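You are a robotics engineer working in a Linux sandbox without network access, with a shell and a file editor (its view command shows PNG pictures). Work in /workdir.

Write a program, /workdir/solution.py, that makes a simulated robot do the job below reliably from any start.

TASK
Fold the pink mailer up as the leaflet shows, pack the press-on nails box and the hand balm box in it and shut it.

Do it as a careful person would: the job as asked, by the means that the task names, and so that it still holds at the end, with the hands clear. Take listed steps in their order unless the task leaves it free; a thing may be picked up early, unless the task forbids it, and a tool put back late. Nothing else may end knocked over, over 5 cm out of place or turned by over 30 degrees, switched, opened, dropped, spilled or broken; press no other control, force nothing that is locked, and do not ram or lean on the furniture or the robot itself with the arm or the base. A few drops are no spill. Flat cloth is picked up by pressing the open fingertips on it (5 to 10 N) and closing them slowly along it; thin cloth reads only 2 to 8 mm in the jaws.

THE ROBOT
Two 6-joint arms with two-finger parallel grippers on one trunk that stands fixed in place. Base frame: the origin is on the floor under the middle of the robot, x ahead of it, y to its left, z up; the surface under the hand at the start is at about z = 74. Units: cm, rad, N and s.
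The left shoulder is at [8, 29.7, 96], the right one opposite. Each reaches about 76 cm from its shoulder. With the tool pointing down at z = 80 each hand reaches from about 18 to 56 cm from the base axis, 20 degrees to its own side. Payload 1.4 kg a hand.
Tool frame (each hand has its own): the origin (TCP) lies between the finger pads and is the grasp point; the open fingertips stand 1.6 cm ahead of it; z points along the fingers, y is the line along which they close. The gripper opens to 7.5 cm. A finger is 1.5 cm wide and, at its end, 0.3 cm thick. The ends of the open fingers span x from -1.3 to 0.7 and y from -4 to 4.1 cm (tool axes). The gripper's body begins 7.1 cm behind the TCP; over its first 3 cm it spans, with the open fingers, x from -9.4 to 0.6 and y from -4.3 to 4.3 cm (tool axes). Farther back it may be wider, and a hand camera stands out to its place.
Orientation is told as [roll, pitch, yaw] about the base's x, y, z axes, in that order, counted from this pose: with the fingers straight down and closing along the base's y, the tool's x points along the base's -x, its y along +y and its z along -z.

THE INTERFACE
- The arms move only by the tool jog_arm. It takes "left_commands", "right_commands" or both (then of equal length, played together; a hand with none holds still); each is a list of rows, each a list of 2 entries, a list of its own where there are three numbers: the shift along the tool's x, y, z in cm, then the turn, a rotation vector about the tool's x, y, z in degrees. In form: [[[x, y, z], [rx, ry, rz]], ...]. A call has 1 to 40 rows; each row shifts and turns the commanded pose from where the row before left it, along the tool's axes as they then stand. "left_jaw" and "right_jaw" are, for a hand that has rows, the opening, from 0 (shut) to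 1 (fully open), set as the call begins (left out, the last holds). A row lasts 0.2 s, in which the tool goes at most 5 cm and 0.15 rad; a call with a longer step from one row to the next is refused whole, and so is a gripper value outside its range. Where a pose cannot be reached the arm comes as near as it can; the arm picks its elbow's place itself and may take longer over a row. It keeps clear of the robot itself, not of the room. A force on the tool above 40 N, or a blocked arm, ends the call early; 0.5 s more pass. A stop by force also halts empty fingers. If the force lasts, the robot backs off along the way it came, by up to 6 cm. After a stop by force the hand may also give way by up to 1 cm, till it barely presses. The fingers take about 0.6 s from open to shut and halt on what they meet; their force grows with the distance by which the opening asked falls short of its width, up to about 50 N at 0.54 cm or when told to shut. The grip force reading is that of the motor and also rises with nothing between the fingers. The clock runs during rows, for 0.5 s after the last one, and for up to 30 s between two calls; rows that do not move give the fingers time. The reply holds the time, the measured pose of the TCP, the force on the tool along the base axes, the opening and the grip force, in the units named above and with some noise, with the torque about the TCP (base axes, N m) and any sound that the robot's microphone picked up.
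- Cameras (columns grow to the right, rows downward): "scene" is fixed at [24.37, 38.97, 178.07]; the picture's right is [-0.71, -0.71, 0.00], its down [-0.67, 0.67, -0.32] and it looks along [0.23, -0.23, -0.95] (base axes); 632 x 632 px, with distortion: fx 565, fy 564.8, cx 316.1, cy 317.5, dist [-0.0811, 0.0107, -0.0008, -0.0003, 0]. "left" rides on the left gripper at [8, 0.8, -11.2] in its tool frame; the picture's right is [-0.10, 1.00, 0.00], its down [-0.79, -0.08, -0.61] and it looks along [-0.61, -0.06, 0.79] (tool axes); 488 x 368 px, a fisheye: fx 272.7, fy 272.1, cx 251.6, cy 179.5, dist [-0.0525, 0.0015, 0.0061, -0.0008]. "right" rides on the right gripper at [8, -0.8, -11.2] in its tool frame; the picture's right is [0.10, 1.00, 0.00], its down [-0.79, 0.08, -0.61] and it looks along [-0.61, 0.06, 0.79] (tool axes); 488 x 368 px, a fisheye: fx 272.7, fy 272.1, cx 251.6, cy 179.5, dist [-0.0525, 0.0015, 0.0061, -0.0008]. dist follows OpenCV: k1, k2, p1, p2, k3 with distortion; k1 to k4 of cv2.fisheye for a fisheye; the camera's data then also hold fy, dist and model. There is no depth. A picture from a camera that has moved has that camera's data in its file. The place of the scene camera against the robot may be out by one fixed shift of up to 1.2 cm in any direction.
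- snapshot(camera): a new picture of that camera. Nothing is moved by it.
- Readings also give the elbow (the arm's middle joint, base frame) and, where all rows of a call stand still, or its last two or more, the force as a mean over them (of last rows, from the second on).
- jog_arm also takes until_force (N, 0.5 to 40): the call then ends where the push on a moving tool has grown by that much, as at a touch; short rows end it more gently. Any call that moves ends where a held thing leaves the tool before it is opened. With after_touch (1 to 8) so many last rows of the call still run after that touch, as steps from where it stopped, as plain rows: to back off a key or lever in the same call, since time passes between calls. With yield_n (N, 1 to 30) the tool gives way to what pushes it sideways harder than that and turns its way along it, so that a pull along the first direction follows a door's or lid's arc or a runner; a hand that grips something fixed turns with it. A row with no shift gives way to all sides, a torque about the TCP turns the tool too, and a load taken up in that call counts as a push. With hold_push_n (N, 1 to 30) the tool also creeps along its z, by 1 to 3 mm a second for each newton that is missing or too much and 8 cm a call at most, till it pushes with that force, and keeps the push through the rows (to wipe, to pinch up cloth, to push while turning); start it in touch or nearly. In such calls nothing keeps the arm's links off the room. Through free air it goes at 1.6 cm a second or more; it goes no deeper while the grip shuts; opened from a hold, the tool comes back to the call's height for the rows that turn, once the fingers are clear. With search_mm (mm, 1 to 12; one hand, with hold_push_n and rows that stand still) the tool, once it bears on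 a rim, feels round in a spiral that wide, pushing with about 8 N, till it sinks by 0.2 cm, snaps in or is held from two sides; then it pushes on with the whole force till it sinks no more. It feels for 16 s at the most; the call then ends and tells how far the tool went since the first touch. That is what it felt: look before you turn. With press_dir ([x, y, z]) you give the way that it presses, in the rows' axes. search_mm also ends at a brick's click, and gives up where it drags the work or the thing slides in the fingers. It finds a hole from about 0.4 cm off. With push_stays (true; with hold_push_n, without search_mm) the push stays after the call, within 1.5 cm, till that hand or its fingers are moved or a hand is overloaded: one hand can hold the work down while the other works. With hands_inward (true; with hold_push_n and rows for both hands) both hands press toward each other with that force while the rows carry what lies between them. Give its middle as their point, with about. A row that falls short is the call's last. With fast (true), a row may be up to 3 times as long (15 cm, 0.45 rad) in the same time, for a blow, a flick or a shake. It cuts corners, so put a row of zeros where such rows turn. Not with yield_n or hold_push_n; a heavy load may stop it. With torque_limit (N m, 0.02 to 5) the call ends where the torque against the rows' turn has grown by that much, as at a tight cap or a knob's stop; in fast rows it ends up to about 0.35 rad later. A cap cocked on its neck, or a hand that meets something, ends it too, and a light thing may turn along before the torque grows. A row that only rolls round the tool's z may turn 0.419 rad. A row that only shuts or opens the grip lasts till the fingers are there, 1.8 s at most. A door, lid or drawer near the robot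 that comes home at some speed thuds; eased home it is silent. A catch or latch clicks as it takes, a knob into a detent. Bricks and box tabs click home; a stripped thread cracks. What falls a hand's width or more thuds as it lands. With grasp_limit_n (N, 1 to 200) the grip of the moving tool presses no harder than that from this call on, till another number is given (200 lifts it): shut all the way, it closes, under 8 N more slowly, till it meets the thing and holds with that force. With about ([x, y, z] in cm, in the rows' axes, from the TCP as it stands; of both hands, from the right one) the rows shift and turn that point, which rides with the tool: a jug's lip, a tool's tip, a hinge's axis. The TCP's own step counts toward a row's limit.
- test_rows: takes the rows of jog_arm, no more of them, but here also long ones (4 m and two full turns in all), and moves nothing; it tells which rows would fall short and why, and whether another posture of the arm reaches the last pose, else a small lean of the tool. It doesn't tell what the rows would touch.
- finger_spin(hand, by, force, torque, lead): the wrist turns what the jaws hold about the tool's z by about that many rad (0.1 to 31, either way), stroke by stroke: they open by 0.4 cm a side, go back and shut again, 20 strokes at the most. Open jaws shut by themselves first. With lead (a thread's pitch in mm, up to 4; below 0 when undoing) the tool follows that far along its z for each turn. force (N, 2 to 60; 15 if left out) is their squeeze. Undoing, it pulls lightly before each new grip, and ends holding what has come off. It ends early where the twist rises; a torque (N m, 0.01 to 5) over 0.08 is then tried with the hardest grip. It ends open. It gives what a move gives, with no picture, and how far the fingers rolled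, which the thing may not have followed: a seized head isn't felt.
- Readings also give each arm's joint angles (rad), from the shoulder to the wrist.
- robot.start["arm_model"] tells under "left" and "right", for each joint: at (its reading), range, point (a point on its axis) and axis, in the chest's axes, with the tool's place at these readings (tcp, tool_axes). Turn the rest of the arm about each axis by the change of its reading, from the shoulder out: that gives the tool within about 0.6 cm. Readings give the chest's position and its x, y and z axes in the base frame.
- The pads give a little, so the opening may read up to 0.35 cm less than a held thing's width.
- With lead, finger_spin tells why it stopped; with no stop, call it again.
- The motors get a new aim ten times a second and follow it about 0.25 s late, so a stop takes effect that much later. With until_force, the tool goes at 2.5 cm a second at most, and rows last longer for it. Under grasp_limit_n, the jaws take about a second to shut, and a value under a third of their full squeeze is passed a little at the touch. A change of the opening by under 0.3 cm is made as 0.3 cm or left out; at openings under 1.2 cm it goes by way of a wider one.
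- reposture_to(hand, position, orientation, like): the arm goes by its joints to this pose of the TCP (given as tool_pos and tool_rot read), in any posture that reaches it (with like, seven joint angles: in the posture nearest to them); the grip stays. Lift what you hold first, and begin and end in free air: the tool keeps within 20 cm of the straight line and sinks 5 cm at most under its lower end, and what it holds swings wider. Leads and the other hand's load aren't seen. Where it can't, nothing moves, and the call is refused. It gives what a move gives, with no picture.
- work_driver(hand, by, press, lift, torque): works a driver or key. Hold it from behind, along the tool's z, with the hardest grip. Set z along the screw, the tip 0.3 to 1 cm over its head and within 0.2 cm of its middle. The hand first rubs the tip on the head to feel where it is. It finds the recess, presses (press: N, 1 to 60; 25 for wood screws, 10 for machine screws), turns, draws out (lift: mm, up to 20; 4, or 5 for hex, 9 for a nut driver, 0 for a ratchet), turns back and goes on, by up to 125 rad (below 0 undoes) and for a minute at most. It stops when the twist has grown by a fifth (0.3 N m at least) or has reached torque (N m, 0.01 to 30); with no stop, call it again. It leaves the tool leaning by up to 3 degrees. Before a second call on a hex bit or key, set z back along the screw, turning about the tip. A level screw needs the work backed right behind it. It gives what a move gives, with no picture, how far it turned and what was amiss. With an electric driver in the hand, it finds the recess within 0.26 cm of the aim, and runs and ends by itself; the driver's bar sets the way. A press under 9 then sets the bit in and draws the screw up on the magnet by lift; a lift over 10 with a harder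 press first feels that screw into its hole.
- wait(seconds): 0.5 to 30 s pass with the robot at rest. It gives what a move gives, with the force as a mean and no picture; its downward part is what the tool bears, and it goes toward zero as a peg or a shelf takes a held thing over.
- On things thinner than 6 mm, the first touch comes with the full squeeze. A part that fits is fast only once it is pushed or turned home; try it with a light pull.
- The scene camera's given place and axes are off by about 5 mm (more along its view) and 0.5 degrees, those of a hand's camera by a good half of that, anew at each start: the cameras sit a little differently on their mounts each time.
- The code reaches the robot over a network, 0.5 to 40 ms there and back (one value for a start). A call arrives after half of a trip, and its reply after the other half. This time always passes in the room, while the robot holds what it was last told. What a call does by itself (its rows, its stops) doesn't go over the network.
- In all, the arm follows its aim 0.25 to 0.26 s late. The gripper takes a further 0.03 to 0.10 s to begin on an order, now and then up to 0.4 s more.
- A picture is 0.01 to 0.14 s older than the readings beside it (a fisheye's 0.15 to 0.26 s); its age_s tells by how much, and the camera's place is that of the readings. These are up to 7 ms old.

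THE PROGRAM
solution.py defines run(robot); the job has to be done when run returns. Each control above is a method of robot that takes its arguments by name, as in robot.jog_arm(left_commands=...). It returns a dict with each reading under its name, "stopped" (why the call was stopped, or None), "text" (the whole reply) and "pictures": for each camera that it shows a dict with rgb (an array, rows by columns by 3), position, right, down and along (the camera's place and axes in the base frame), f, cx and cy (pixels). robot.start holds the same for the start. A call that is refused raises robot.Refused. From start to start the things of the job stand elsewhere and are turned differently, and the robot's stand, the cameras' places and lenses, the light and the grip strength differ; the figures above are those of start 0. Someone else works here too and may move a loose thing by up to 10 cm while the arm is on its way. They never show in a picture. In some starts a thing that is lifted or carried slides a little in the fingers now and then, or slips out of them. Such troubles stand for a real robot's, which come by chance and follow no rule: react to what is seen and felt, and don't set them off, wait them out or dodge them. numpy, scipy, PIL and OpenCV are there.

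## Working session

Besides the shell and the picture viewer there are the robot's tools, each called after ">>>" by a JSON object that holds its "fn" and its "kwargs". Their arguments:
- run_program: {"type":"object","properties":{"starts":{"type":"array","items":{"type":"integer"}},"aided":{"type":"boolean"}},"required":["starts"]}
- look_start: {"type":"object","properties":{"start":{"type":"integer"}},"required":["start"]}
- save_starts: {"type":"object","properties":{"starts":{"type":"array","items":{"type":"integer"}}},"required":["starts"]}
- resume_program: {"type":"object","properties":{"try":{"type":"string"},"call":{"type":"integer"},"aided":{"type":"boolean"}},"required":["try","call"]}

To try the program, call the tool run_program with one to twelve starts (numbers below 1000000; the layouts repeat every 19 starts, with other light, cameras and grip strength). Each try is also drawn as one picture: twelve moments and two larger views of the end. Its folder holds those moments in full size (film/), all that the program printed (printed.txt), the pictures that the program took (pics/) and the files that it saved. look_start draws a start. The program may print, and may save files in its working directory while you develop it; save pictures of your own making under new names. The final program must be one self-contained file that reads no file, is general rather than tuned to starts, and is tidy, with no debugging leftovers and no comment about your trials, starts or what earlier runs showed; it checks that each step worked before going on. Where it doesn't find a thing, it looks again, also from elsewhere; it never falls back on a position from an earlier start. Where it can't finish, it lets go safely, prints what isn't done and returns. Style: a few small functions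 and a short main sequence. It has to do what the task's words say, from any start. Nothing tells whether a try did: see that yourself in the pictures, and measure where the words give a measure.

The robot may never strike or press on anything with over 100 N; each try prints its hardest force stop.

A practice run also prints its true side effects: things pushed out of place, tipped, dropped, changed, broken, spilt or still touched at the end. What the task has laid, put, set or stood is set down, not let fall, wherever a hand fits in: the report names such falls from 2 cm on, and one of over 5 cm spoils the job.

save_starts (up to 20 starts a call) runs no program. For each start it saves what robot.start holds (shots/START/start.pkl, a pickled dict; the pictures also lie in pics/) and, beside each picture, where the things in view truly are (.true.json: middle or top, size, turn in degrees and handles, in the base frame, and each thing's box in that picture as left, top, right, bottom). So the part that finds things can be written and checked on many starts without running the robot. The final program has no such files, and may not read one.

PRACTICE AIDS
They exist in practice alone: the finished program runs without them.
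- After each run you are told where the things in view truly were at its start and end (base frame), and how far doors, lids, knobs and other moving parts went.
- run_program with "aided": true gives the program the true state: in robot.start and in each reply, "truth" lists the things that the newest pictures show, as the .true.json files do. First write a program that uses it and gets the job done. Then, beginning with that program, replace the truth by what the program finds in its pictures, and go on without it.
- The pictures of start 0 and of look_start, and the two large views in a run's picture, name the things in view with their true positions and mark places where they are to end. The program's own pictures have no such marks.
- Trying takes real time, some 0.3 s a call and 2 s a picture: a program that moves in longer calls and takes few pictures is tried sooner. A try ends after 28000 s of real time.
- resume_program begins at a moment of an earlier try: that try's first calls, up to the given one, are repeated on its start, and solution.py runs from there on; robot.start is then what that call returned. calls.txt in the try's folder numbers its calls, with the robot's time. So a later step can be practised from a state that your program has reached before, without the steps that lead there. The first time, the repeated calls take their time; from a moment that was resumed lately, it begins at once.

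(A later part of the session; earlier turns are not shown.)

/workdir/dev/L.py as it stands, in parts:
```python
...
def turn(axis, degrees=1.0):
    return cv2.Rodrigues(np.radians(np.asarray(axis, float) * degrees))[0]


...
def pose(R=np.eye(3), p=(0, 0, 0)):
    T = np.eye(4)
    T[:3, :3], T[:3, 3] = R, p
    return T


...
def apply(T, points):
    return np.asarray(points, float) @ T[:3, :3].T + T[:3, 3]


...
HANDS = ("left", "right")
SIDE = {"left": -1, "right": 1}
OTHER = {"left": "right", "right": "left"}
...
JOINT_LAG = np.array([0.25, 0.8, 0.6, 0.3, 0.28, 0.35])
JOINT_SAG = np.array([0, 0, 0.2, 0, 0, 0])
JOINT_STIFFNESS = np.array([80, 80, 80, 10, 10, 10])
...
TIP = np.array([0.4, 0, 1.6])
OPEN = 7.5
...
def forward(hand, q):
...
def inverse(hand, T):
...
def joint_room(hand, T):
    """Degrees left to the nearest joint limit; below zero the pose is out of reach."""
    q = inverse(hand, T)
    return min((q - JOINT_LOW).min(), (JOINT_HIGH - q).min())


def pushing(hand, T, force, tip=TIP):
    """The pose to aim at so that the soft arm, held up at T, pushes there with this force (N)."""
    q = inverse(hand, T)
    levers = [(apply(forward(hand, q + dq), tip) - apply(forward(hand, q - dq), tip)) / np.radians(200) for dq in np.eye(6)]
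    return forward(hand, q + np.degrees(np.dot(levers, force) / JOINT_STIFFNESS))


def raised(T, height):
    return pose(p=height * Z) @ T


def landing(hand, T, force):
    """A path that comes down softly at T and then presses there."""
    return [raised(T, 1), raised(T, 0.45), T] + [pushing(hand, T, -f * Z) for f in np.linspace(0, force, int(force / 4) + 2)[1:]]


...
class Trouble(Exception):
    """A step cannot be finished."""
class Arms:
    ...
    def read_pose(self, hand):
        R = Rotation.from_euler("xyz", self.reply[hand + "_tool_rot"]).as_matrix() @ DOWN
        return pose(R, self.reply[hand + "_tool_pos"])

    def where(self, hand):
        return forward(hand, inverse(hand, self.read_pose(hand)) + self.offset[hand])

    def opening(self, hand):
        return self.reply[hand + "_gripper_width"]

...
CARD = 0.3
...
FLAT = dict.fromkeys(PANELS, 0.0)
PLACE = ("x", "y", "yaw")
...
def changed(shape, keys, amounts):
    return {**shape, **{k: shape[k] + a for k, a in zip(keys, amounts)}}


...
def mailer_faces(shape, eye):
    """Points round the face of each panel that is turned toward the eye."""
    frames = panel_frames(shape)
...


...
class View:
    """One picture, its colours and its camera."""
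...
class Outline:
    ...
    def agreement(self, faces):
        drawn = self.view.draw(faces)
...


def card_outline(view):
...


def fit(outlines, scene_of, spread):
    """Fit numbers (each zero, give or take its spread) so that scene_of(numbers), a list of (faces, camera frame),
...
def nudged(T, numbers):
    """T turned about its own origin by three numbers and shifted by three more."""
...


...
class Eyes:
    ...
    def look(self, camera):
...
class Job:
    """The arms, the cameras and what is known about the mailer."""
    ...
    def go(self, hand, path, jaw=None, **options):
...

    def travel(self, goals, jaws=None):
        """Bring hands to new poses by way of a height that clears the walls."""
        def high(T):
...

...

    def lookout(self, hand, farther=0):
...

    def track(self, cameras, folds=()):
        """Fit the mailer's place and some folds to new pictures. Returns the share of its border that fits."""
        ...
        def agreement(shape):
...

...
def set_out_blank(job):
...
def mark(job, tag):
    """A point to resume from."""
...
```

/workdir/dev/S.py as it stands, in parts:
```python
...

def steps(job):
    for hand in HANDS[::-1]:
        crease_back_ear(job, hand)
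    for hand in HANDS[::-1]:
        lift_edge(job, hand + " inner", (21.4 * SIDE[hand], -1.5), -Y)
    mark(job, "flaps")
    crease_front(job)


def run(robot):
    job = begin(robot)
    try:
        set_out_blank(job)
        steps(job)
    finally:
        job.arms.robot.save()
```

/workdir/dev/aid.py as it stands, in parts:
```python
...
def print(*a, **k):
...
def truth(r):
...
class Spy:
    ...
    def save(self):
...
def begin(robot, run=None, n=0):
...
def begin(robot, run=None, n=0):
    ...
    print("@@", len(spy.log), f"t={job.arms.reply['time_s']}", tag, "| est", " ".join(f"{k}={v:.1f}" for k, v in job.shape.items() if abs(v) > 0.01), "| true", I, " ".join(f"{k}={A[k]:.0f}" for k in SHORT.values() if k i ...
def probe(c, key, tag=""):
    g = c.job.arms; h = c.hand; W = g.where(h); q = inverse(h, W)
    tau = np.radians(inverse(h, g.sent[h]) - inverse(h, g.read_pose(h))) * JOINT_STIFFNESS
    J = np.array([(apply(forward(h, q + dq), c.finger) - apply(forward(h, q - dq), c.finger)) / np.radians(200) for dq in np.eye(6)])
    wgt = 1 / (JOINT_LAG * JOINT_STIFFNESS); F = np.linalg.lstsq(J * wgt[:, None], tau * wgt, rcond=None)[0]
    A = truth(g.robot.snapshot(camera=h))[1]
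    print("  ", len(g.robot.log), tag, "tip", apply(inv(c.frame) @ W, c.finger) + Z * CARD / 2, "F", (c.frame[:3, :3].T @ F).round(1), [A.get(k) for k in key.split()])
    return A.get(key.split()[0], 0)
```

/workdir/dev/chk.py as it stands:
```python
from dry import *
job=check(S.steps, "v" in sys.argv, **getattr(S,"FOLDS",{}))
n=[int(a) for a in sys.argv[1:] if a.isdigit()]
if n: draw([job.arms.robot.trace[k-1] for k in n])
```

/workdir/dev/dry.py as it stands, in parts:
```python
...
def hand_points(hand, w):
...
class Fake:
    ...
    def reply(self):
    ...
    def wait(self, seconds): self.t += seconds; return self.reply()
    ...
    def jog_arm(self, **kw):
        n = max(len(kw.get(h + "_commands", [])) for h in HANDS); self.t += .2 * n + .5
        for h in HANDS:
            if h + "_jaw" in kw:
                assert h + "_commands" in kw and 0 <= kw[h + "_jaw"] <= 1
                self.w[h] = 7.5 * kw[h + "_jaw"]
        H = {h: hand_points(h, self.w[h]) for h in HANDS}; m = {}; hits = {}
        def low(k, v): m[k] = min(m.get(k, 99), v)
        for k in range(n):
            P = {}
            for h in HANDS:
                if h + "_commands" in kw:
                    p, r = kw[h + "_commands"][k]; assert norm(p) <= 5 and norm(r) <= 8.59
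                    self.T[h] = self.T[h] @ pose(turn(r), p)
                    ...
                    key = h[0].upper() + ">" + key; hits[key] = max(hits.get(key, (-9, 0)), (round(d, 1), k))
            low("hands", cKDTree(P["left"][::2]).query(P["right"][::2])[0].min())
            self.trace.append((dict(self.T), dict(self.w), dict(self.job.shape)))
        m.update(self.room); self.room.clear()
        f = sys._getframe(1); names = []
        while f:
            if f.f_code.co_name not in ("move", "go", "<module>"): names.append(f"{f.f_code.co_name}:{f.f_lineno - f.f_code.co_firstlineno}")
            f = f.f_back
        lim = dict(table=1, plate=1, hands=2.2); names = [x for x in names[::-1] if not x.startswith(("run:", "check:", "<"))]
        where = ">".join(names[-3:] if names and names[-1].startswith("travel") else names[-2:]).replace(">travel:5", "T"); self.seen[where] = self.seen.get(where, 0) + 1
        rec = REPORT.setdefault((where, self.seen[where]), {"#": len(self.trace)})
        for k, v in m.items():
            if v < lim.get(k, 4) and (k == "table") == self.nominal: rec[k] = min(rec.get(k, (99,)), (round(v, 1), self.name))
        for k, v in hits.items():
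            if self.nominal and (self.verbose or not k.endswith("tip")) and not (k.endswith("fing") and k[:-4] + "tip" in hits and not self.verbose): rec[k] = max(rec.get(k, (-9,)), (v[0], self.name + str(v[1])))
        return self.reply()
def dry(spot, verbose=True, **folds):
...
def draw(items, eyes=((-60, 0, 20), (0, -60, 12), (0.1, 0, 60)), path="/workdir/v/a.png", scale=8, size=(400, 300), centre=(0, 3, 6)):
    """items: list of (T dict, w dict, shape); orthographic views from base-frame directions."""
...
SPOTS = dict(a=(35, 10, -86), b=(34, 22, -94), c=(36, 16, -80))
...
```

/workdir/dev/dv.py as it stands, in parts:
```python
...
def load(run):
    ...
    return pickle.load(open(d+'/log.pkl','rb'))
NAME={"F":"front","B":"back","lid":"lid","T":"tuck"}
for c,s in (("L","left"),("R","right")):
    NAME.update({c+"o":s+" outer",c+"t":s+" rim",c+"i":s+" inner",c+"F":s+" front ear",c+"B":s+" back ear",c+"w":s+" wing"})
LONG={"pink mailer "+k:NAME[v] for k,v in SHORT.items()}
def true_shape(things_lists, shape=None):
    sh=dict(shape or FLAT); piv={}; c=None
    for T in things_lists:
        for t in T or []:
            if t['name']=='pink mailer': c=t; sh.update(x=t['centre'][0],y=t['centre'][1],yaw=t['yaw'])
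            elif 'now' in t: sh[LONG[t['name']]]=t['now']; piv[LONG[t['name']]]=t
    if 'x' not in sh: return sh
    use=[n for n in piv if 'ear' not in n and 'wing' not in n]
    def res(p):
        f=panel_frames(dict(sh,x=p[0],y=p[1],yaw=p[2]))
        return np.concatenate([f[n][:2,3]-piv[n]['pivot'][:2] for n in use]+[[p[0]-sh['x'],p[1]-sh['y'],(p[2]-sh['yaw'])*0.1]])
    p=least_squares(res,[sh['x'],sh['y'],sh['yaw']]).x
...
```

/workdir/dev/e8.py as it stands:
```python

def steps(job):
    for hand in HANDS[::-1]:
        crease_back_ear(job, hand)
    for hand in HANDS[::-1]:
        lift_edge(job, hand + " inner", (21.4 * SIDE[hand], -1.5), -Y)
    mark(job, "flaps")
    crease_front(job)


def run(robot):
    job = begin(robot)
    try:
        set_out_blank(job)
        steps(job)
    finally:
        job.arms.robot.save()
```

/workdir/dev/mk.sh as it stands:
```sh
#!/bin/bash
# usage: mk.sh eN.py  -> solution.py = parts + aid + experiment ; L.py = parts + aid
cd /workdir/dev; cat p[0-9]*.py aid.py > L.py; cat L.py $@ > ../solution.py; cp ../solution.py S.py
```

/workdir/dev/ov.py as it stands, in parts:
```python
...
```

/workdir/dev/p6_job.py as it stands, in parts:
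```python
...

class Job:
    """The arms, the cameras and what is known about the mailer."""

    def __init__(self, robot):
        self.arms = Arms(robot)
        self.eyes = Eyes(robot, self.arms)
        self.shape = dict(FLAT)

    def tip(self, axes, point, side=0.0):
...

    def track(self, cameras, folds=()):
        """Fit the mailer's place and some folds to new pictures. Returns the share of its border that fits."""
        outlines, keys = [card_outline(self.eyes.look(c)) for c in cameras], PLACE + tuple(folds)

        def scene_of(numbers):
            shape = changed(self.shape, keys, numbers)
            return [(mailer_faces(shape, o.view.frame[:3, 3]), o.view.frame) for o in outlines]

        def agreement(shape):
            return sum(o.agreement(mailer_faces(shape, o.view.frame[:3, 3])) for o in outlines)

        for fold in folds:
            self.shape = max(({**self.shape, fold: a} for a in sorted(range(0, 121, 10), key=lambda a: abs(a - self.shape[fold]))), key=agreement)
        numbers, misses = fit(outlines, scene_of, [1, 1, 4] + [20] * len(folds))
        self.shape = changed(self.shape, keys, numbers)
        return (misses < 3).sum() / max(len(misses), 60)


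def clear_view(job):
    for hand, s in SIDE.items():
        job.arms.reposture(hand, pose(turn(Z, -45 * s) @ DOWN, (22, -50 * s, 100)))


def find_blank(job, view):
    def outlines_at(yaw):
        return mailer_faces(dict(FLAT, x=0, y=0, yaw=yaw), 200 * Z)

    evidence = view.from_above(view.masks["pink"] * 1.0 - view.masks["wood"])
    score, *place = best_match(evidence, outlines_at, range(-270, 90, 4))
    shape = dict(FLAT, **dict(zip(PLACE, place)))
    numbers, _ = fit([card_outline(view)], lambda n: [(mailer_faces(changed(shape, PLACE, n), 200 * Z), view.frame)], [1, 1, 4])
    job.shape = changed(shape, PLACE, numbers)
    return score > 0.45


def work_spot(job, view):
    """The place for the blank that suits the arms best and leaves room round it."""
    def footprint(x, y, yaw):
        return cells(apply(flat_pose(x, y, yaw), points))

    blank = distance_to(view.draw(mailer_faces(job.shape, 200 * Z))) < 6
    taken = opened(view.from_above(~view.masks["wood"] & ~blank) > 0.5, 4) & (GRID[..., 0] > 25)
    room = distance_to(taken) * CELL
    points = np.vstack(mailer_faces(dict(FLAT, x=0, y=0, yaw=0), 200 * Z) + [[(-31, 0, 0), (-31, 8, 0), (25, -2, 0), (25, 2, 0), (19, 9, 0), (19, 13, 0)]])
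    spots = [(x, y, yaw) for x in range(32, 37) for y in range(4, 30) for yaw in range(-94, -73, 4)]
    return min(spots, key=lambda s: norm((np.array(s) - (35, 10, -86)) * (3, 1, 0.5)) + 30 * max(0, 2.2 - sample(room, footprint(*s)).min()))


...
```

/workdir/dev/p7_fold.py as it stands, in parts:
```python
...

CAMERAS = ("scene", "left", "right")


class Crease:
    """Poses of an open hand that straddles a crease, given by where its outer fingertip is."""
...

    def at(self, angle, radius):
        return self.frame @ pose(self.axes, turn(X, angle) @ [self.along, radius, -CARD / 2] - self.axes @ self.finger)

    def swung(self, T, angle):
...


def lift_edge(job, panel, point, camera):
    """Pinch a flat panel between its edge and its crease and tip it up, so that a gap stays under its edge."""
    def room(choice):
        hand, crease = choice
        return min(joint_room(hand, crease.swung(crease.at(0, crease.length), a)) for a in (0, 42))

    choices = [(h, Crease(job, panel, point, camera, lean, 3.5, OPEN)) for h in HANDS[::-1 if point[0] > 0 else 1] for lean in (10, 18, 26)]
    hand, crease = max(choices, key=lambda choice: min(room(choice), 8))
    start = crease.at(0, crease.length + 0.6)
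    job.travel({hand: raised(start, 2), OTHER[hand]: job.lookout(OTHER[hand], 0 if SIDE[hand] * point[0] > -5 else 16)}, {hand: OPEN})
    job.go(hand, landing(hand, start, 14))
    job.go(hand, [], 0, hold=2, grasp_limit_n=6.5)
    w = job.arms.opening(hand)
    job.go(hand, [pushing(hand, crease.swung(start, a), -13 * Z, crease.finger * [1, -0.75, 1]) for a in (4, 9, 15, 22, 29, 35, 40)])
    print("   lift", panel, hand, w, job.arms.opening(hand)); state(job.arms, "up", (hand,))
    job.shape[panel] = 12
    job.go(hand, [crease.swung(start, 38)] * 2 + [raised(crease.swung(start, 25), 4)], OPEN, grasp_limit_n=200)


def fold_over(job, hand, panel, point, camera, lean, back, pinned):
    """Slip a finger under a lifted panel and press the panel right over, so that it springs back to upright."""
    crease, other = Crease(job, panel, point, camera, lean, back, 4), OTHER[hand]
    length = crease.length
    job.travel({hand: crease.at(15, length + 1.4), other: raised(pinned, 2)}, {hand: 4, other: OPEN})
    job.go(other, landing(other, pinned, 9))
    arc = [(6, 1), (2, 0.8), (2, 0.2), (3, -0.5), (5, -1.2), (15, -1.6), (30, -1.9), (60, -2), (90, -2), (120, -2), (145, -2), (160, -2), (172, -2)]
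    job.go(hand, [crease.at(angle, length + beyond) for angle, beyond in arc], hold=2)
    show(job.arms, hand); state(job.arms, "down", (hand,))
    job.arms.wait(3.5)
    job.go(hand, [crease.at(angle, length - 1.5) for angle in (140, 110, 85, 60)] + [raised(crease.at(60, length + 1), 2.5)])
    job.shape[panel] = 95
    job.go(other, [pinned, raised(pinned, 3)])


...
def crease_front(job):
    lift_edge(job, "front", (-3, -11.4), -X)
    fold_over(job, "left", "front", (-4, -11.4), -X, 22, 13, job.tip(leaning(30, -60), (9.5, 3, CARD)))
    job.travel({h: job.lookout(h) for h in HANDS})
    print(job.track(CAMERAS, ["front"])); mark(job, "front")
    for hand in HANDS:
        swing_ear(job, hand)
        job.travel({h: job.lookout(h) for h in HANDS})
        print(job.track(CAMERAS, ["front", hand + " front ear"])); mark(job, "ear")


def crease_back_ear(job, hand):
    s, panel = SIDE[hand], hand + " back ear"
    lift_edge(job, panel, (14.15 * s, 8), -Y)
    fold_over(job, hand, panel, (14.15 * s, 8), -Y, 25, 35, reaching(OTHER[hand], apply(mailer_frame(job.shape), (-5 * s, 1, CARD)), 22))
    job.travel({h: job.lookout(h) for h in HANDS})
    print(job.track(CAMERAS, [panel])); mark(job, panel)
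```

```bash
cd /workdir/dev
python3 - <<'E'
s=open('dry.py').read()
s=s.replace("lim = dict(table=1, plate=1, hands=2.2)","lim = dict(table=1, plate=1.8, hands=2.2)")
open('dry.py','w').write(s)
s=open('p7_fold.py').read()
a=s.index("def lift_edge"); b=s.index("def fold_over")
s=s[:a]+'''def lift_edge(job, panel, point, camera):
    """Pinch a flat panel between its edge and its crease and tip it up, so that a gap stays under its edge."""
    def room(choice):
        hand, crease = choice
        return min(joint_room(hand, crease.swung(crease.at(0, crease.length), a)) for a in (0, 42))

    choices = [(h, Crease(job, panel, point, camera, lean, 2.2, OPEN)) for h in HANDS[::-1 if point[0] > 0 else 1] for lean in (10, 18, 26)]
    hand, crease = max(choices, key=lambda choice: min(room(choice), 8))
    length, inward = crease.length, -crease.frame[:3, 1]
    start, level = crease.at(0, length + 0.8, 6), crease.at(0, length - 0.4)
    job.travel({hand: raised(start, 2), OTHER[hand]: job.lookout(OTHER[hand], 0 if SIDE[hand] * point[0] > -5 else 16)}, {hand: OPEN})
    slide = [pushing(hand, crease.at(0, length + beyond, 6), push * inward - 5 * Z, crease.finger)
             for beyond, push in ((0.8, 0), (0.8, 0), (0.5, 1), (0.2, 2), (-0.1, 2.5), (-0.4, 2.5), (-0.4, 2.5))]
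    job.go(hand, landing(hand, start, 0) + slide)
    probe(job, hand, crease, panel, "slid")
    job.go(hand, [pushing(hand, level, inward - force * Z) for force in (11, 16)])
    probe(job, hand, crease, panel, "pressed")
    job.go(hand, [], OPEN - 0.6)
    probe(job, hand, crease, panel, "nipped")
    job.go(hand, [pushing(hand, crease.swung(level, a), -14 * Z, crease.finger * [1, -0.8, 1]) for a in (1, 5, 11, 18, 25, 32, 39)], 0, grasp_limit_n=7.5)
    probe(job, hand, crease, panel, "rolled")
    job.shape[panel] = 12
    job.go(hand, [crease.swung(level, 38)] * 2 + [raised(crease.swung(level, 25), 4)], OPEN, grasp_limit_n=200)


'''+s[b:]
s=s.replace('''    def at(self, angle, radius):
        return self.frame @ pose(self.axes, turn(X, angle) @ [self.along, radius, -CARD / 2] - self.axes @ self.finger)''','''    def at(self, angle, radius, back=0):
        axes = turn(X, -back) @ self.axes
        return self.frame @ pose(axes, turn(X, angle) @ [self.along, radius, -CARD / 2] - axes @ self.finger)''')
s=s.replace("def fold_over(job, hand, panel, point, camera, lean, back, pinned):","def fold_over(job, hand, panel, point, camera, lean, back, opening, pinned):")
s=s.replace("lean, back, 4), OTHER[hand]","lean, back, opening), OTHER[hand]").replace("{hand: 4, other: OPEN}","{hand: opening, other: OPEN}")
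s=s.replace("-X, 22, 13, job.tip","-X, 22, 13, OPEN, job.tip").replace("-Y, 25, 35, reaching","-Y, 25, 35, 4, reaching")
open('p7_fold.py','w').write(s)
s=open('aid.py').read()
a=s.index("def probe(")
s=s[:a]+'''NAME={"F":"front","B":"back","lid":"lid","T":"tuck"}
for c_,s_ in (("L","left"),("R","right")):
    NAME.update({c_+"o":s_+" outer",c_+"t":s_+" rim",c_+"i":s_+" inner",c_+"F":s_+" front ear",c_+"B":s_+" back ear",c_+"w":s_+" wing"})
def felt(g, h, tip=TIP):
    q = inverse(h, g.where(h))
    tau = np.radians(inverse(h, g.sent[h]) - inverse(h, g.read_pose(h)) - JOINT_LAG * g.drive[h] + JOINT_SAG) * JOINT_STIFFNESS
    J = np.array([(apply(forward(h, q + dq), tip) - apply(forward(h, q - dq), tip)) / np.radians(200) for dq in np.eye(6)])
    wgt = 1 / (JOINT_LAG * JOINT_STIFFNESS)
    return np.linalg.lstsq(J * wgt[:, None], tau * wgt, rcond=None)[0]
def probe(job, h, c, panel, tag=""):
    g = job.arms; W = g.where(h); f = c.finger * [1, g.opening(h) / 2 / abs(c.finger[1]), 1]
    _, A, I = truth(g.robot.snapshot(camera=h))
    print("  ", len(g.robot.log), h[0], panel, tag, "out", (apply(inv(c.frame) @ W, f) + Z * CARD / 2)[1:], "in", (apply(inv(c.frame) @ W, f * [1, -1, 1]) + Z * CARD / 2)[1:], "F", (c.frame[:3, :3].T @ felt(g, h, f)).round(0)[1:],
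          "w", g.opening(h), g.reply[h + "_finger_force"], [v for k, v in A.items() if NAME[k] == panel], I and I[0][:2])
'''
open('aid.py','w').write(s)
open('e9.py','w').write('''

def steps(job):
    lift_edge(job, "front", (-3, -11.4), -X)
    for hand in HANDS[::-1]:
        job.travel({h: job.lookout(h) for h in HANDS}); job.track(CAMERAS)
        lift_edge(job, hand + " back ear", (14.15 * SIDE[hand], 8), -Y)
        job.travel({h: job.lookout(h) for h in HANDS}); job.track(CAMERAS)
        lift_edge(job, hand + " inner", (21.4 * SIDE[hand], 0), -Y)


def run(robot):
    job = begin(robot)
    try:
        set_out_blank(job)
        steps(job)
    finally:
        job.arms.robot.save()
''')
E
./mk.sh e9.py && python3 chk.py
```

```text
#21 steps:1>lift_edge:13(1) plate=1.4b
time 64
```

```bash
cd /workdir/dev && sed -i 's/for x in range(32, 37)/for x in range(33, 38)/; s/(35, 10, -86)) \* (3, 1, 0.5)/(36, 10, -86)) * (3, 1, 0.5)/' p6_job.py && ./mk.sh e9.py
```

```text
(no output)
```

>>> {"fn": "run_program", "kwargs": {"starts": [8,10], "aided": true}}

```text
start 8: the program ran to its end; ended at 96 s after 85 calls; force stops 0; side effects: none; picture: runs/028_start8/film.png
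truly, at the start (base frame, cm): pink mailer middle [26.1, 8.5, 74.1], turned -93.0 degrees; press-on nails box middle [46.8, -28.3, 75.6], turned -105.0 degrees; pink mailer inside top [26.5, 8.5, 74.3], turned -93.0 degrees; hand balm box middle [55.8, -30.7, 75.6], turned -105.0 degrees; guest towel middle [23.6, -49.0, 76.1], its own corners [[19.2, -44.2, 74.3], [25.2, -50.5, 74.6], [31.5, -59.0, 74.6], [28.8, -38.4, 74.5]], 35% lying open; pink mailer back wall middle [34.7, 8.0, 74.1], turned to -0.0 degrees (shut 90.0, open 0.0); pink mailer front wall middle [17.6, 8.9, 74.1], turned to 0.0 degrees (shut 90.0, open 0.0); pink mailer left outer wall middle [26.8, 20.7, 74.1], turned to -0.0 degrees (shut 90.0, open 0.0); pink mailer right outer wall middle [25.5, -3.7, 74.1], turned to -0.0 degrees (shut 90.0, open 0.0); pink mailer left back ear middle [35.1, 19.5, 74.1], turned to 0.0 degrees (shut 90.0, open 0.0); pink mailer left front ear middle [18.3, 20.4, 74.1], turned to -0.0 degrees (shut 90.0, open 0.0); pink mailer right back ear middle [33.9, -3.4, 74.1], turned to 0.0 degrees (shut 90.0, open 0.0); pink mailer right front ear middle [17.1, -2.5, 74.1], turned to -0.0 degrees (shut 90.0, open 0.0); pink mailer left wall top middle [26.9, 24.0, 74.1], turned to 0.0 degrees (shut 90.0, open 0.0); pink mailer right wall top middle [25.3, -7.0, 74.1], turned to 0.0 degrees (shut 90.0, open 0.0); pink mailer lid middle [43.1, 7.6, 74.1], turned to -0.0 degrees (shut 90.0, open 0.0)
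truly, at the end (base frame, cm): pink mailer middle [37.1, 8.5, 74.2], turned -86.0 degrees; press-on nails box middle [46.8, -28.3, 75.6], turned -105.0 degrees; pink mailer inside top [37.5, 8.5, 74.3], turned -86.0 degrees; hand balm box middle [55.8, -30.7, 75.6], turned -105.0 degrees; pink mailer left inner wall middle [35.8, 27.0, 74.6], turned to 8.7 degrees (shut 90.0, open 0.0); pink mailer left wall top middle [36.0, 23.9, 74.2], turned to 0.4 degrees (shut 90.0, open 0.0); pink mailer left outer wall middle [36.2, 20.7, 74.2], turned to -0.0 degrees (shut 90.0, open 0.0); pink mailer left back ear middle [44.7, 20.4, 74.8], turned to 14.3 degrees (shut 90.0, open 0.0); pink mailer left front ear middle [27.9, 19.3, 74.2], turned to 0.0 degrees (shut 90.0, open 0.0); pink mailer right inner wall middle [38.4, -10.1, 74.8], turned to 9.9 degrees (shut 90.0, open 0.0); pink mailer right wall top middle [38.2, -7.0, 74.2], turned to 2.0 degrees (shut 90.0, open 0.0); pink mailer right outer wall middle [38.0, -3.8, 74.2], turned to 0.0 degrees (shut 90.0, open 0.0); pink mailer right front ear middle [29.5, -3.6, 74.2], turned to 0.3 degrees (shut 90.0, open 0.0); pink mailer right back ear middle [46.3, -2.4, 74.4], turned to 5.2 degrees (shut 90.0, open 0.0); pink mailer left lid wing middle [53.4, 20.0, 74.2], turned to 0.2 degrees (shut 90.0, open 0.0); pink mailer front wall middle [28.6, 7.9, 74.2], turned to 0.4 degrees (shut 90.0, open 0.0)
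truly, parts that move: pink mailer back wall turns from 90 (shut) to 0 (open) degrees: -0 at the start, -0 to 0.1 on the way, -0 at the end; pink mailer front wall turns from 90 (shut) to 0 (open) degrees: 0 at the start, 0 to 0.4 on the way, 0.4 at the end; pink mailer left outer wall turns from 90 (shut) to 0 (open) degrees: -0 at the start, -0 to 0.1 on the way, -0 at the end; pink mailer right outer wall turns from 90 (shut) to 0 (open) degrees: -0 at the start, -0.2 to 0.1 on the way, 0 at the end; pink mailer left back ear turns from 90 (shut) to 0 (open) degrees: 0 at the start, 0 to 40.4 on the way, 14.3 at the end; pink mailer left front ear turns from 90 (shut) to 0 (open) degrees: -0 at the start, -0 to -0 on the way, 0 at the end; pink mailer right back ear turns from 90 (shut) to 0 (open) degrees: 0 at the start, 0 to 5.2 on the way, 5.2 at the end; pink mailer right front ear turns from 90 (shut) to 0 (open) degrees: -0 at the start, -0 to 0.3 on the way, 0.3 at the end

start 10: the program ran to its end; ended at 96 s after 85 calls; force stops 0; side effects: none; picture: runs/028_start10/film.png
truly, at the start (base frame, cm): pink mailer middle [23.1, 21.4, 74.1], turned -75.0 degrees; press-on nails box middle [42.0, -9.3, 75.6], turned -92.0 degrees; pink mailer inside top [23.5, 21.5, 74.3], turned -75.0 degrees; hand balm box middle [51.3, -9.6, 75.6], turned -92.0 degrees; pink mailer back wall middle [31.3, 23.7, 74.1], turned to -0.0 degrees (shut 90.0, open 0.0); pink mailer lid middle [39.4, 25.9, 74.1], turned to -0.0 degrees (shut 90.0, open 0.0); pink mailer right back ear middle [34.2, 12.5, 74.1], turned to 0.0 degrees (shut 90.0, open 0.0); pink mailer right lid wing middle [42.2, 15.9, 74.1], turned to 0.0 degrees (shut 90.0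, open 0.0); pink mailer right outer wall middle [26.3, 9.6, 74.1], turned to -0.0 degrees (shut 90.0, open 0.0); pink mailer left back ear middle [28.2, 34.7, 74.1], turned to 0.0 degrees (shut 90.0, open 0.0); guest towel middle [23.6, -39.0, 76.1], its own corners [[19.2, -34.2, 74.3], [25.2, -40.5, 74.6], [31.5, -49.0, 74.6], [28.8, -28.4, 74.5]], 35% lying open; pink mailer left lid wing middle [36.8, 35.9, 74.1], turned to 0.0 degrees (shut 90.0, open 0.0); pink mailer tuck flap middle [47.2, 28.0, 74.1], turned to -0.0 degrees (shut 90.0, open 0.0); pink mailer right wall top middle [27.2, 6.5, 74.1], turned to 0.0 degrees (shut 90.0, open 0.0); pink mailer left outer wall middle [19.8, 33.2, 74.1], turned to -0.0 degrees (shut 90.0, open 0.0); pink mailer front wall middle [14.9, 19.1, 74.1], turned to 0.0 degrees (shut 90.0, open 0.0)
truly, at the end (base frame, cm): pink mailer middle [34.1, 22.3, 74.2], turned -89.0 degrees; press-on nails box middle [42.0, -9.3, 75.6], turned -92.0 degrees; pink mailer inside top [34.5, 22.3, 74.3], turned -89.0 degrees; hand balm box middle [51.3, -9.6, 75.6], turned -92.0 degrees; pink mailer left inner wall middle [33.6, 40.9, 74.7], turned to 9.5 degrees (shut 90.0, open 0.0); pink mailer left wall top middle [33.7, 37.8, 74.2], turned to 1.3 degrees (shut 90.0, open 0.0); pink mailer left outer wall middle [33.8, 34.5, 74.2], turned to -0.0 degrees (shut 90.0, open 0.0); pink mailer left back ear middle [42.2, 33.9, 74.8], turned to 15.8 degrees (shut 90.0, open 0.0); pink mailer left front ear middle [25.4, 33.6, 74.2], turned to 0.0 degrees (shut 90.0, open 0.0); pink mailer right inner wall middle [34.6, 3.6, 74.3], turned to 0.7 degrees (shut 90.0, open 0.0); pink mailer right wall top middle [34.5, 6.8, 74.2], turned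 to 2.1 degrees (shut 90.0, open 0.0); pink mailer right outer wall middle [34.4, 10.0, 74.1], turned to -0.0 degrees (shut 90.0, open 0.0); pink mailer right front ear middle [26.0, 10.6, 74.2], turned to 0.0 degrees (shut 90.0, open 0.0); pink mailer right back ear middle [42.8, 11.1, 74.8], turned to 16.1 degrees (shut 90.0, open 0.0); pink mailer left lid wing middle [50.9, 33.0, 74.2], turned to 0.1 degrees (shut 90.0, open 0.0); pink mailer back wall middle [42.7, 22.5, 74.2], turned to -0.0 degrees (shut 90.0, open 0.0)
truly, parts that move: pink mailer back wall turns from 90 (shut) to 0 (open) degrees: -0 at the start, -0 to 0.1 on the way, -0 at the end; pink mailer lid turns from 90 (shut) to 0 (open) degrees: -0 at the start, -0 to -0 on the way, 0 at the end; pink mailer right back ear turns from 90 (shut) to 0 (open) degrees: 0 at the start, 0 to 41.9 on the way, 16.1 at the end; pink mailer right lid wing turns from 90 (shut) to 0 (open) degrees: 0 at the start, 0 to 0.1 on the way, 0.1 at the end; pink mailer right outer wall turns from 90 (shut) to 0 (open) degrees: -0 at the start, -0.1 to 0.1 on the way, -0 at the end; pink mailer left back ear turns from 90 (shut) to 0 (open) degrees: 0 at the start, 0 to 15.8 on the way, 15.8 at the end; pink mailer left lid wing turns from 90 (shut) to 0 (open) degrees: 0 at the start, 0 to 0.1 on the way, 0.1 at the end; pink mailer tuck flap turns from 90 (shut) to 0 (open) degrees: -0 at the start, -0 to -0 on the way, 0 at the end
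```

```bash
cd /workdir && cut -c1-200 runs/028_start8/out.txt; echo; cut -c1-200 runs/028_start10/out.txt
```

```text
(36, 8, -86) True
@@ 6 t=11.4 drag | est x=35.3 y=8.2 yaw=-89.3 | true ([36.1, 8.7, 74.2], -89.0, 0) 
(36, 8, -86) True
@@ 9 t=17.7 drag | est x=36.1 y=8.0 yaw=-85.9 | true ([36.9, 8.4, 74.2], -86.0, 0) 
True
@@ 19 t=24.6 cal | est x=35.9 y=8.7 yaw=-85.7 | true ([36.9, 8.4, 74.2], -86.0, 0) 
   22 l front slid out [6.46 0.12] in [-1.    0.87] F [-4. -8.] w 7.5 1.6 [0.0] [36.9, 8.4]
   24 l front pressed out [6.51 0.14] in [-0.91  0.18] F [  0. -14.] w 7.42 0.0 [0.0] [37.0, 8.4]
   26 l front nipped out [6.05 0.11] in [-0.85  0.18] F [  1. -14.] w 6.9 0.0 [0.0] [37.0, 8.4]
   28 l front rolled out [-0.04  0.28] in [-0.04  0.28] F [  2. -12.] w 0.0 1.0 [0.4] [36.7, 8.3]
   36 l right back ear slid out [5.37 0.08] in [-2.07  1.04] F [-3. -4.] w 7.5 1.2 [0.0] [36.9, 8.5]
   38 l right back ear pressed out [ 5.45 -0.15] in [-1.97  0.01] F [  0. -13.] w 7.42 0.1 [0.3] [36.9, 8.5]
   40 l right back ear nipped out [ 5.31 -0.15] in [-1.74 -0.01] F [  0. -13.] w 7.05 6.4 [0.6] [36.8, 8.6]
   42 l right back ear rolled out [2.62 3.07] in [-1.36  0.06] F [  2. -12.] w 5.0 0.0 [5.2] [36.9, 8.6]
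   50 r right inner slid out [ 5.9  -0.03] in [-1.55  0.87] F [-3. -5.] w 7.5 0.5 [0.1] [37.1, 8.5]
   52 r right inner pressed out [ 5.94 -0.17] in [-1.51 -0.04] F [  1. -12.] w 7.45 0.1 [0.1] [37.1, 8.5]
   54 r right inner nipped out [ 5.52 -0.24] in [-1.42 -0.06] F [  1. -12.] w 6.95 4.2 [0.1] [37.1, 8.5]
   56 r right inner rolled out [3.54 3.58] in [-0.9  0.2] F [  1. -12.] w 5.58 6.3 [32.1] [37.1, 8.8]
   64 l left back ear slid out [ 5.4  -0.05] in [-2.04  0.85] F [-4. -5.] w 7.5 0.2 [0.1] [37.2, 9.2]
   66 l left back ear pressed out [ 5.48 -0.25] in [-1.99 -0.07] F [  1. -10.] w 7.47 0.0 [0.1] [37.2, 9.2]
   68 l left back ear nipped out [ 5.11 -0.26] in [-1.83 -0.07] F [  1. -11.] w 6.95 4.1 [0.1] [37.2, 9.3]
   70 l left back ear rolled out [2.93 3.2 ] in [-1.03  0.11] F [  1. -13.] w 5.03 3.4 [40.4] [37.1, 8.8]
   78 l left inner slid out [5.95 0.01] in [-1.5   0.93] F [-4. -4.] w 7.5 0.2 [-0.0] [37.1, 8.5]
   80 l left inner pressed out [ 5.97 -0.1 ] in [-1.48  0.06] F [ 0. -8.] w 7.45 0.2 [-0.0] [37.1, 8.5]
   82 l left inner nipped out [ 5.41 -0.12] in [-1.42  0.05] F [  1. -11.] w 6.83 0.1 [-0.0] [37.1, 8.6]
   84 l left inner rolled out [3.66 3.78] in [-1.01  0.22] F [  1. -12.] w 5.88 4.4 [30.4] [37.1, 8.6]

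(34, 21, -94) True
@@ 6 t=12.0 drag | est x=31.9 y=20.9 yaw=-86.2 | true ([32.8, 21.2, 74.2], -86.0, 0) 
(34, 21, -94) True
@@ 9 t=18.2 drag | est x=33.4 y=20.9 yaw=-91.2 | true ([34.2, 21.2, 74.2], -91.0, 0) 
True
@@ 19 t=25.5 cal | est x=34.3 y=21.3 yaw=-91.2 | true ([34.2, 21.2, 74.2], -91.0, 0) 
   22 l front slid out [ 6.54 -0.02] in [-0.92  0.67] F [ -4. -10.] w 7.49 1.5 [0.0] [34.2, 21.2]
   24 l front pressed out [6.65 0.26] in [-0.77  0.17] F [  1. -20.] w 7.42 0.0 [0.0] [34.2, 21.2]
   26 l front nipped out [6.13 0.2 ] in [-0.73  0.17] F [  1. -20.] w 6.86 0.0 [0.0] [34.2, 21.2]
   28 l front rolled out [2.35 2.57] in [-0.73  0.33] F [  4. -15.] w 3.81 0.1 [0.0] [34.1, 21.2]
   36 l right back ear slid out [5.7  0.29] in [-1.71  1.19] F [-3. -4.] w 7.46 1.2 [0.0] [34.1, 21.2]
   38 l right back ear pressed out [5.69 0.19] in [-1.68  0.33] F [  0. -10.] w 7.38 0.1 [0.0] [34.1, 21.2]
   40 l right back ear nipped out [5.5  0.15] in [-1.66  0.31] F [  0. -11.] w 7.17 15.4 [0.1] [34.1, 21.2]
   42 l right back ear rolled out [3.33 3.5 ] in [-0.31  0.43] F [  1. -15.] w 4.76 14.4 [41.9] [34.0, 21.9]
   50 l right inner slid out [6.14 0.39] in [-1.29  1.3 ] F [-3. -5.] w 7.49 1.5 [0.1] [34.0, 22.3]
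   52 l right inner pressed out [6.17 0.31] in [-1.25  0.39] F [  0. -13.] w 7.42 0.1 [0.1] [34.0, 22.3]
   54 l right inner nipped out [5.92 0.26] in [-1.25  0.37] F [  0. -13.] w 7.17 13.0 [0.1] [34.0, 22.3]
   56 l right inner rolled out [2.8  3.16] in [-0.68  0.41] F [  5. -16.] w 4.44 0.0 [0.6] [34.1, 22.4]
   64 l left back ear slid out [5.59 0.09] in [-1.84  0.99] F [-4. -4.] w 7.49 0.1 [0.1] [34.1, 22.3]
   66 l left back ear pressed out [5.61 0.03] in [-1.85  0.23] F [ 0. -9.] w 7.46 0.0 [0.1] [34.1, 22.3]
   68 l left back ear nipped out [ 5.09 -0.03] in [-1.73  0.2 ] F [ 0. -9.] w 6.83 0.0 [0.1] [34.1, 22.4]
   70 l left back ear rolled out [2.54 3.25] in [-1.32  0.29] F [  3. -14.] w 4.87 0.1 [15.8] [34.1, 22.5]
   78 l left inner slid out [5.95 0.14] in [-1.49  1.  ] F [-4. -5.] w 7.49 0.2 [0.0] [34.1, 22.4]
   80 l left inner pressed out [5.97 0.09] in [-1.49  0.23] F [  0. -10.] w 7.46 0.1 [0.0] [34.1, 22.4]
   82 l left inner nipped out [ 5.33 -0.02] in [-1.5   0.18] F [  0. -11.] w 6.83 0.0 [0.0] [34.0, 22.4]
   84 l left inner rolled out [3.6  3.95] in [-1.03  0.26] F [  5. -15.] w 5.92 4.7 [31.5] [34.1, 22.3]
```

```bash
cd /workdir/dev
python3 ov.py 027_start8 3 0.9 31 32 33 48 49 50
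```

```text
(no output)
```

View /workdir/v/a.png

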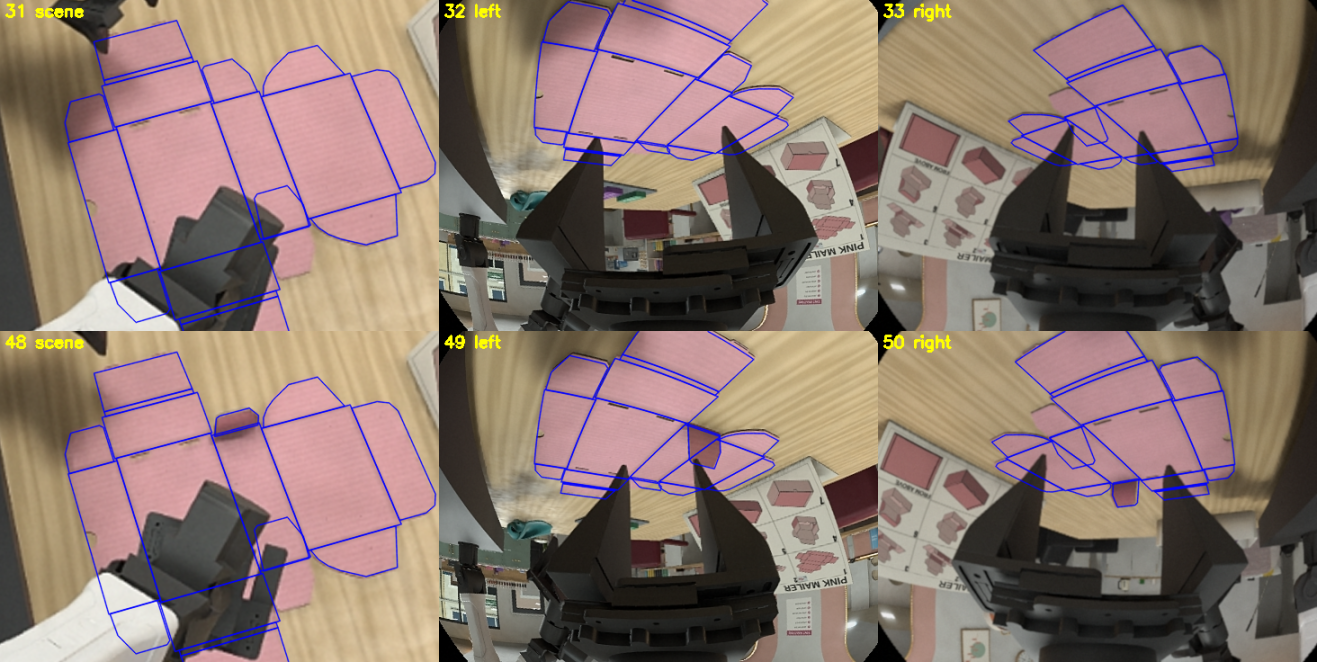

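```bash
cd /workdir/dev && cat >> dv.py <<'E'
def logged_view(e):
    c=list(e['r']['pictures'])[0]; v=View(e['r']['pictures'][c]); J,E=e['extra']
    if c=='scene': v.frame=nudged(v.frame,E['scene_error'])
    else: v.frame=forward(c,inverse(c,v.frame@inv(E['mount'][c]))+e['arms']['offset'][c])@pose(p=E['shift'][c])@E['mount'][c]
    return c,v
def replay_job(L, calls):
    """A job whose eyes show logged pictures."""
    job=Job.__new__(Job); vars(job).update(copy.deepcopy(L[calls[0]-1]['extra'][0])); V=dict(logged_view(L[i-1]) for i in calls)
    job.eyes=type('E',(),{'look':staticmethod(lambda c:V[c])})(); return job,V
E
python3 - <<'E'
from dv import *
L=load("027_start8"); job,V=replay_job(L,[31,32,33])
O={c:card_outline(v) for c,v in V.items()}
for a in (0,10,30,60,90,120):
    print(a,[o.agreement(mailer_faces({**job.shape,"right back ear":a},o.view.frame[:3,3])) for o in O.values()])
print({k:round(v,1) for k,v in job.shape.items() if v})
E
```

```text
0 [13678, 31280, 21163]
10 [13714, 31158, 21341]
30 [13873, 30965, 21720]
60 [14044, 30785, 21691]
90 [14004, 30805, 21685]
120 [13998, 31093, 21665]
{'right back ear': 95, 'x': np.float64(34.0), 'y': np.float64(10.6), 'yaw': np.float64(-88.9)}
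```

```bash
cd /workdir/dev && python3 - <<'E'
s=open('p6_job.py').read()
a=s.index("    def track("); b=s.index("def clear_view")
s=s[:a]+'''    def track(self, cameras, folds=()):
        """Fit the mailer's place and some folds to new pictures. Returns the share of its border that fits."""
        outlines = [card_outline(self.eyes.look(c)) for c in cameras]

        def agreement(shape):
            return sum(o.agreement(mailer_faces(shape, o.view.frame[:3, 3])) for o in outlines)

        self.shape, share = fit_mailer(outlines, self.shape)
        for fold in folds:
            angles = sorted(range(0, 121, 10), key=lambda a: abs(a - self.shape[fold]))
            self.shape = max(({**self.shape, fold: a} for a in angles), key=agreement)
        if folds:
            self.shape, share = fit_mailer(outlines, self.shape, folds)
        return share

    def inspect(self, *folds):
        self.travel({h: self.lookout(h) for h in HANDS}, dict.fromkeys(HANDS, OPEN))
        return self.track(CAMERAS, folds)


def fit_mailer(outlines, shape, folds=()):
    def scene_of(numbers):
        return [(mailer_faces(changed(shape, keys, numbers), o.view.frame[:3, 3]), o.view.frame) for o in outlines]

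    keys = PLACE + tuple(folds)
    numbers, misses = fit(outlines, scene_of, [1, 1, 4] + [20] * len(folds))
    return changed(shape, keys, numbers), (misses < 3).sum() / max(len(misses), 60)


'''+s[b:]
s=s.replace('class Job:','CAMERAS = ("scene", "left", "right")\n\n\nclass Job:')
s=s.replace('''    shape = dict(FLAT, **dict(zip(PLACE, place)))
    numbers, _ = fit([card_outline(view)], lambda n: [(mailer_faces(changed(shape, PLACE, n), 200 * Z), view.frame)], [1, 1, 4])
    job.shape = changed(shape, PLACE, numbers)
''','''    job.shape, _ = fit_mailer([card_outline(view)], dict(FLAT, **dict(zip(PLACE, place))))
''')
open('p6_job.py','w').write(s)
s=open('p7_fold.py').read()
s=s.replace('CAMERAS = ("scene", "left", "right")\n\n\n','')
a=s.index("def lift_edge"); b=s.index("def fold_over")
s=s[:a]+'''def nip_edge(job, panel, point, camera):
    """Pinch a flat panel between its edge and the card behind its crease and tip it up. True if it came along."""
    def room(choice):
        crease = Crease(job, panel, point, camera, choice[1], 1.3, OPEN)
        return min(8, *(joint_room(choice[0], crease.swung(crease.at(0, crease.length), a)) for a in (0, 42)))

    hand, lean = max([(h, lean) for h in HANDS[::-1 if point[0] > 0 else 1] for lean in (10, 18, 26)], key=room)
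    crease, other = Crease(job, panel, point, camera, lean, 1.3, OPEN), OTHER[hand]
    job.travel({hand: raised(crease.at(0, crease.length + 0.4), 1.5), other: job.lookout(other, 0 if SIDE[hand] * point[0] > -5 else 16)}, {hand: OPEN})
    job.arms.wait(0.5)
    old = job.shape
    print("   track", round(job.track([hand]), 2), np.array([job.shape[k] - old[k] for k in PLACE]))
    crease = Crease(job, panel, point, camera, lean, 1.3, OPEN)
    start = crease.at(0, crease.length + 0.4)
    job.go(hand, landing(hand, start, 16))
    probe(job, hand, crease, panel, "pressed")
    roll = [pushing(hand, crease.swung(start, a), -16 * Z, crease.finger * [1, -min(a / 8, 0.8), 1]) for a in (0.3, 0.6, 0.9, 1.2, 5, 11, 18, 25, 32, 39, 39.5, 40)]
    job.go(hand, roll, 0, grasp_limit_n=7)
    probe(job, hand, crease, panel, "rolled")
    held = job.arms.opening(hand) > crease.length - 1
    job.go(hand, [crease.swung(start, 38)] * 2 + [raised(crease.swung(start, 25), 4)], OPEN, grasp_limit_n=200)
    return held


def lift_edge(job, panel, point, camera):
    """Bend a flat panel up a little, so that a gap stays under its edge."""
    for _ in range(6):
        if nip_edge(job, panel, point, camera):
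            job.shape[panel] = 12
            return
        job.inspect()
    raise Trouble(f"the {panel} panel would not lift")


'''+s[b:]
s=s.replace('''    def at(self, angle, radius, back=0):
        axes = turn(X, -back) @ self.axes
        return self.frame @ pose(axes, turn(X, angle) @ [self.along, radius, -CARD / 2] - axes @ self.finger)''','''    def at(self, angle, radius):
        return self.frame @ pose(self.axes, turn(X, angle) @ [self.along, radius, -CARD / 2] - self.axes @ self.finger)''')
s=s.replace('''    job.travel({h: job.lookout(h) for h in HANDS})
    print(job.track(CAMERAS, ["front"]))''','''    print(job.inspect("front"))''').replace('''        job.travel({h: job.lookout(h) for h in HANDS})
        print(job.track(CAMERAS, ["front", hand + " front ear"]))''','''        print(job.inspect("front", hand + " front ear"))''').replace('''    job.travel({h: job.lookout(h) for h in HANDS})
    print(job.track(CAMERAS, [panel]))''','''    print(job.inspect(panel))''')
s=s.replace('''-X)
    fold_over''','''-X)
    job.inspect()
    fold_over''').replace('''-Y)
    fold_over''','''-Y)
    job.inspect()
    fold_over''')
open('p7_fold.py','w').write(s)
E
./mk.sh e8.py && python3 - <<'E'
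s=open('dry.py').read()
s=s.replace('''self.w[h] = 7.5 * kw[h + "_jaw"]''','''self.w[h] = 5.5 if kw.get("grasp_limit_n") == 7 else 7.5 * kw[h + "_jaw"]''')
open('dry.py','w').write(s)
E
python3 chk.py
```

```text
#229 lift_edge:3>nip_edge:17(3) R>right back ear:fing=0.7a11 L>right back ear:fing=0.7b11
#234 lift_edge:3>nip_edge:20(3) R>right back ear:fing=0.1a1 L>right back ear:fing=0.4b1
#265 lift_edge:3>nip_edge:17(4) L>left back ear:fing=0.7c11
#270 lift_edge:3>nip_edge:20(4) L>left back ear:fing=0.3c1
#294 lift_edge:3>nip_edge:14(5) plate=1.6b
#328 crease_front:3>fold_over:4T(1) plate=0.8b
#349 crease_front:3>fold_over:7(1) plate=0.8b
#386 crease_front:6>swing_ear:8(1) L>front:fing=0.2a9
#392 crease_front:6>swing_ear:11(1) L>front:fing=0.2a0
#423 crease_front:6>swing_ear:8(2) R>front:fing=0.5b9
#429 crease_front:6>swing_ear:11(2) R>front:fing=0.5b0
time 136
```

```bash
cd /workdir/dev && grep -n "fold_over(job" p7_fold.py && python3 - <<'E'
from dry import *
job=dry(SPOTS['b'])
c=Crease(job,"front",(-4,-11.4),-X,22,13,7.5)
T=c.at(15,c.length+1.4); P,tag=hand_points("left",7.5); W=apply(T,P); m=np.maximum(W[:,0]-15,W[:,2]-84.5); i=m.argmin(); print(T[:3,3],P[i],W[i],tag[i],c.length)
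draw([({"left":T},{"left":7.5},job.shape)])
E
```

```text
57:def fold_over(job, hand, panel, point, camera, lean, back, opening, pinned):
91:    fold_over(job, "left", "front", (-4, -11.4), -X, 22, 13, OPEN, job.tip(leaning(30, -60), (9.5, 3, CARD)))
102:    fold_over(job, hand, panel, (14.15 * s, 8), -Y, 25, 35, 4, reaching(OTHER[hand], apply(mailer_frame(job.shape), (-5 * s, 1, CARD)), 22))
[25.01 26.87 78.29] [-9.4 -6.6 -5.9] [16.12 20.97 85.57] fing 5.750000000000002
```

View /workdir/v/a.png

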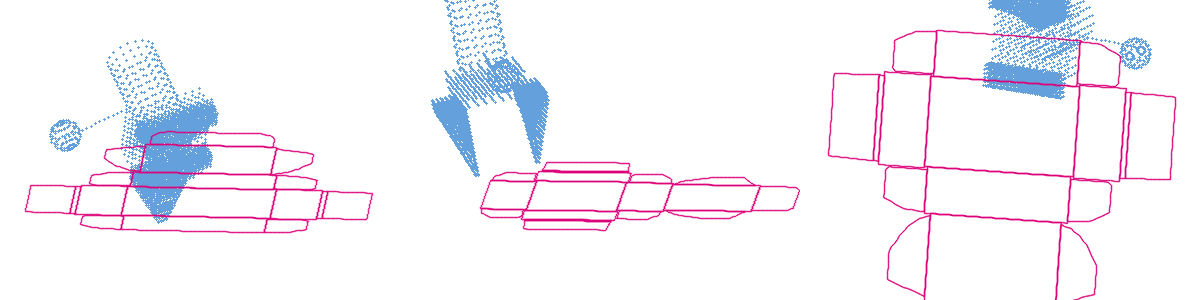

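```bash
cd /workdir/dev && python3 - <<'E'
s=open('p7_fold.py').read()
s=s.replace("-X, 22, 13, OPEN, job.tip","-X, 22, 8, OPEN, job.tip").replace("crease.at(15, length + 1.4)","crease.at(15, length + 0.9)").replace("arc = [(6, 1), (2, 0.8), (2, 0.2)","arc = [(6, 0.7), (2, 0.6), (2, 0.1)")
open('p7_fold.py','w').write(s)
open('e8.py','w').write('''

def steps(job):
    for hand in HANDS[::-1]:
        lift_edge(job, hand + " inner", (21.4 * SIDE[hand], 0), -Y)
    mark(job, "flaps")
    for hand in HANDS[::-1]:
        crease_back_ear(job, hand)
    crease_front(job)


def run(robot):
    job = begin(robot)
    try:
        set_out_blank(job)
        steps(job)
    finally:
        job.arms.robot.save()
''')
E
./mk.sh e8.py && python3 chk.py
```

```text
#286 lift_edge:3>nip_edge:14(5) plate=1.6b
#378 crease_front:6>swing_ear:8(1) L>front:fing=0.2a9
#384 crease_front:6>swing_ear:11(1) L>front:fing=0.2a0
#415 crease_front:6>swing_ear:8(2) R>front:fing=0.5b9
#421 crease_front:6>swing_ear:11(2) R>front:fing=0.5b0
time 134
```

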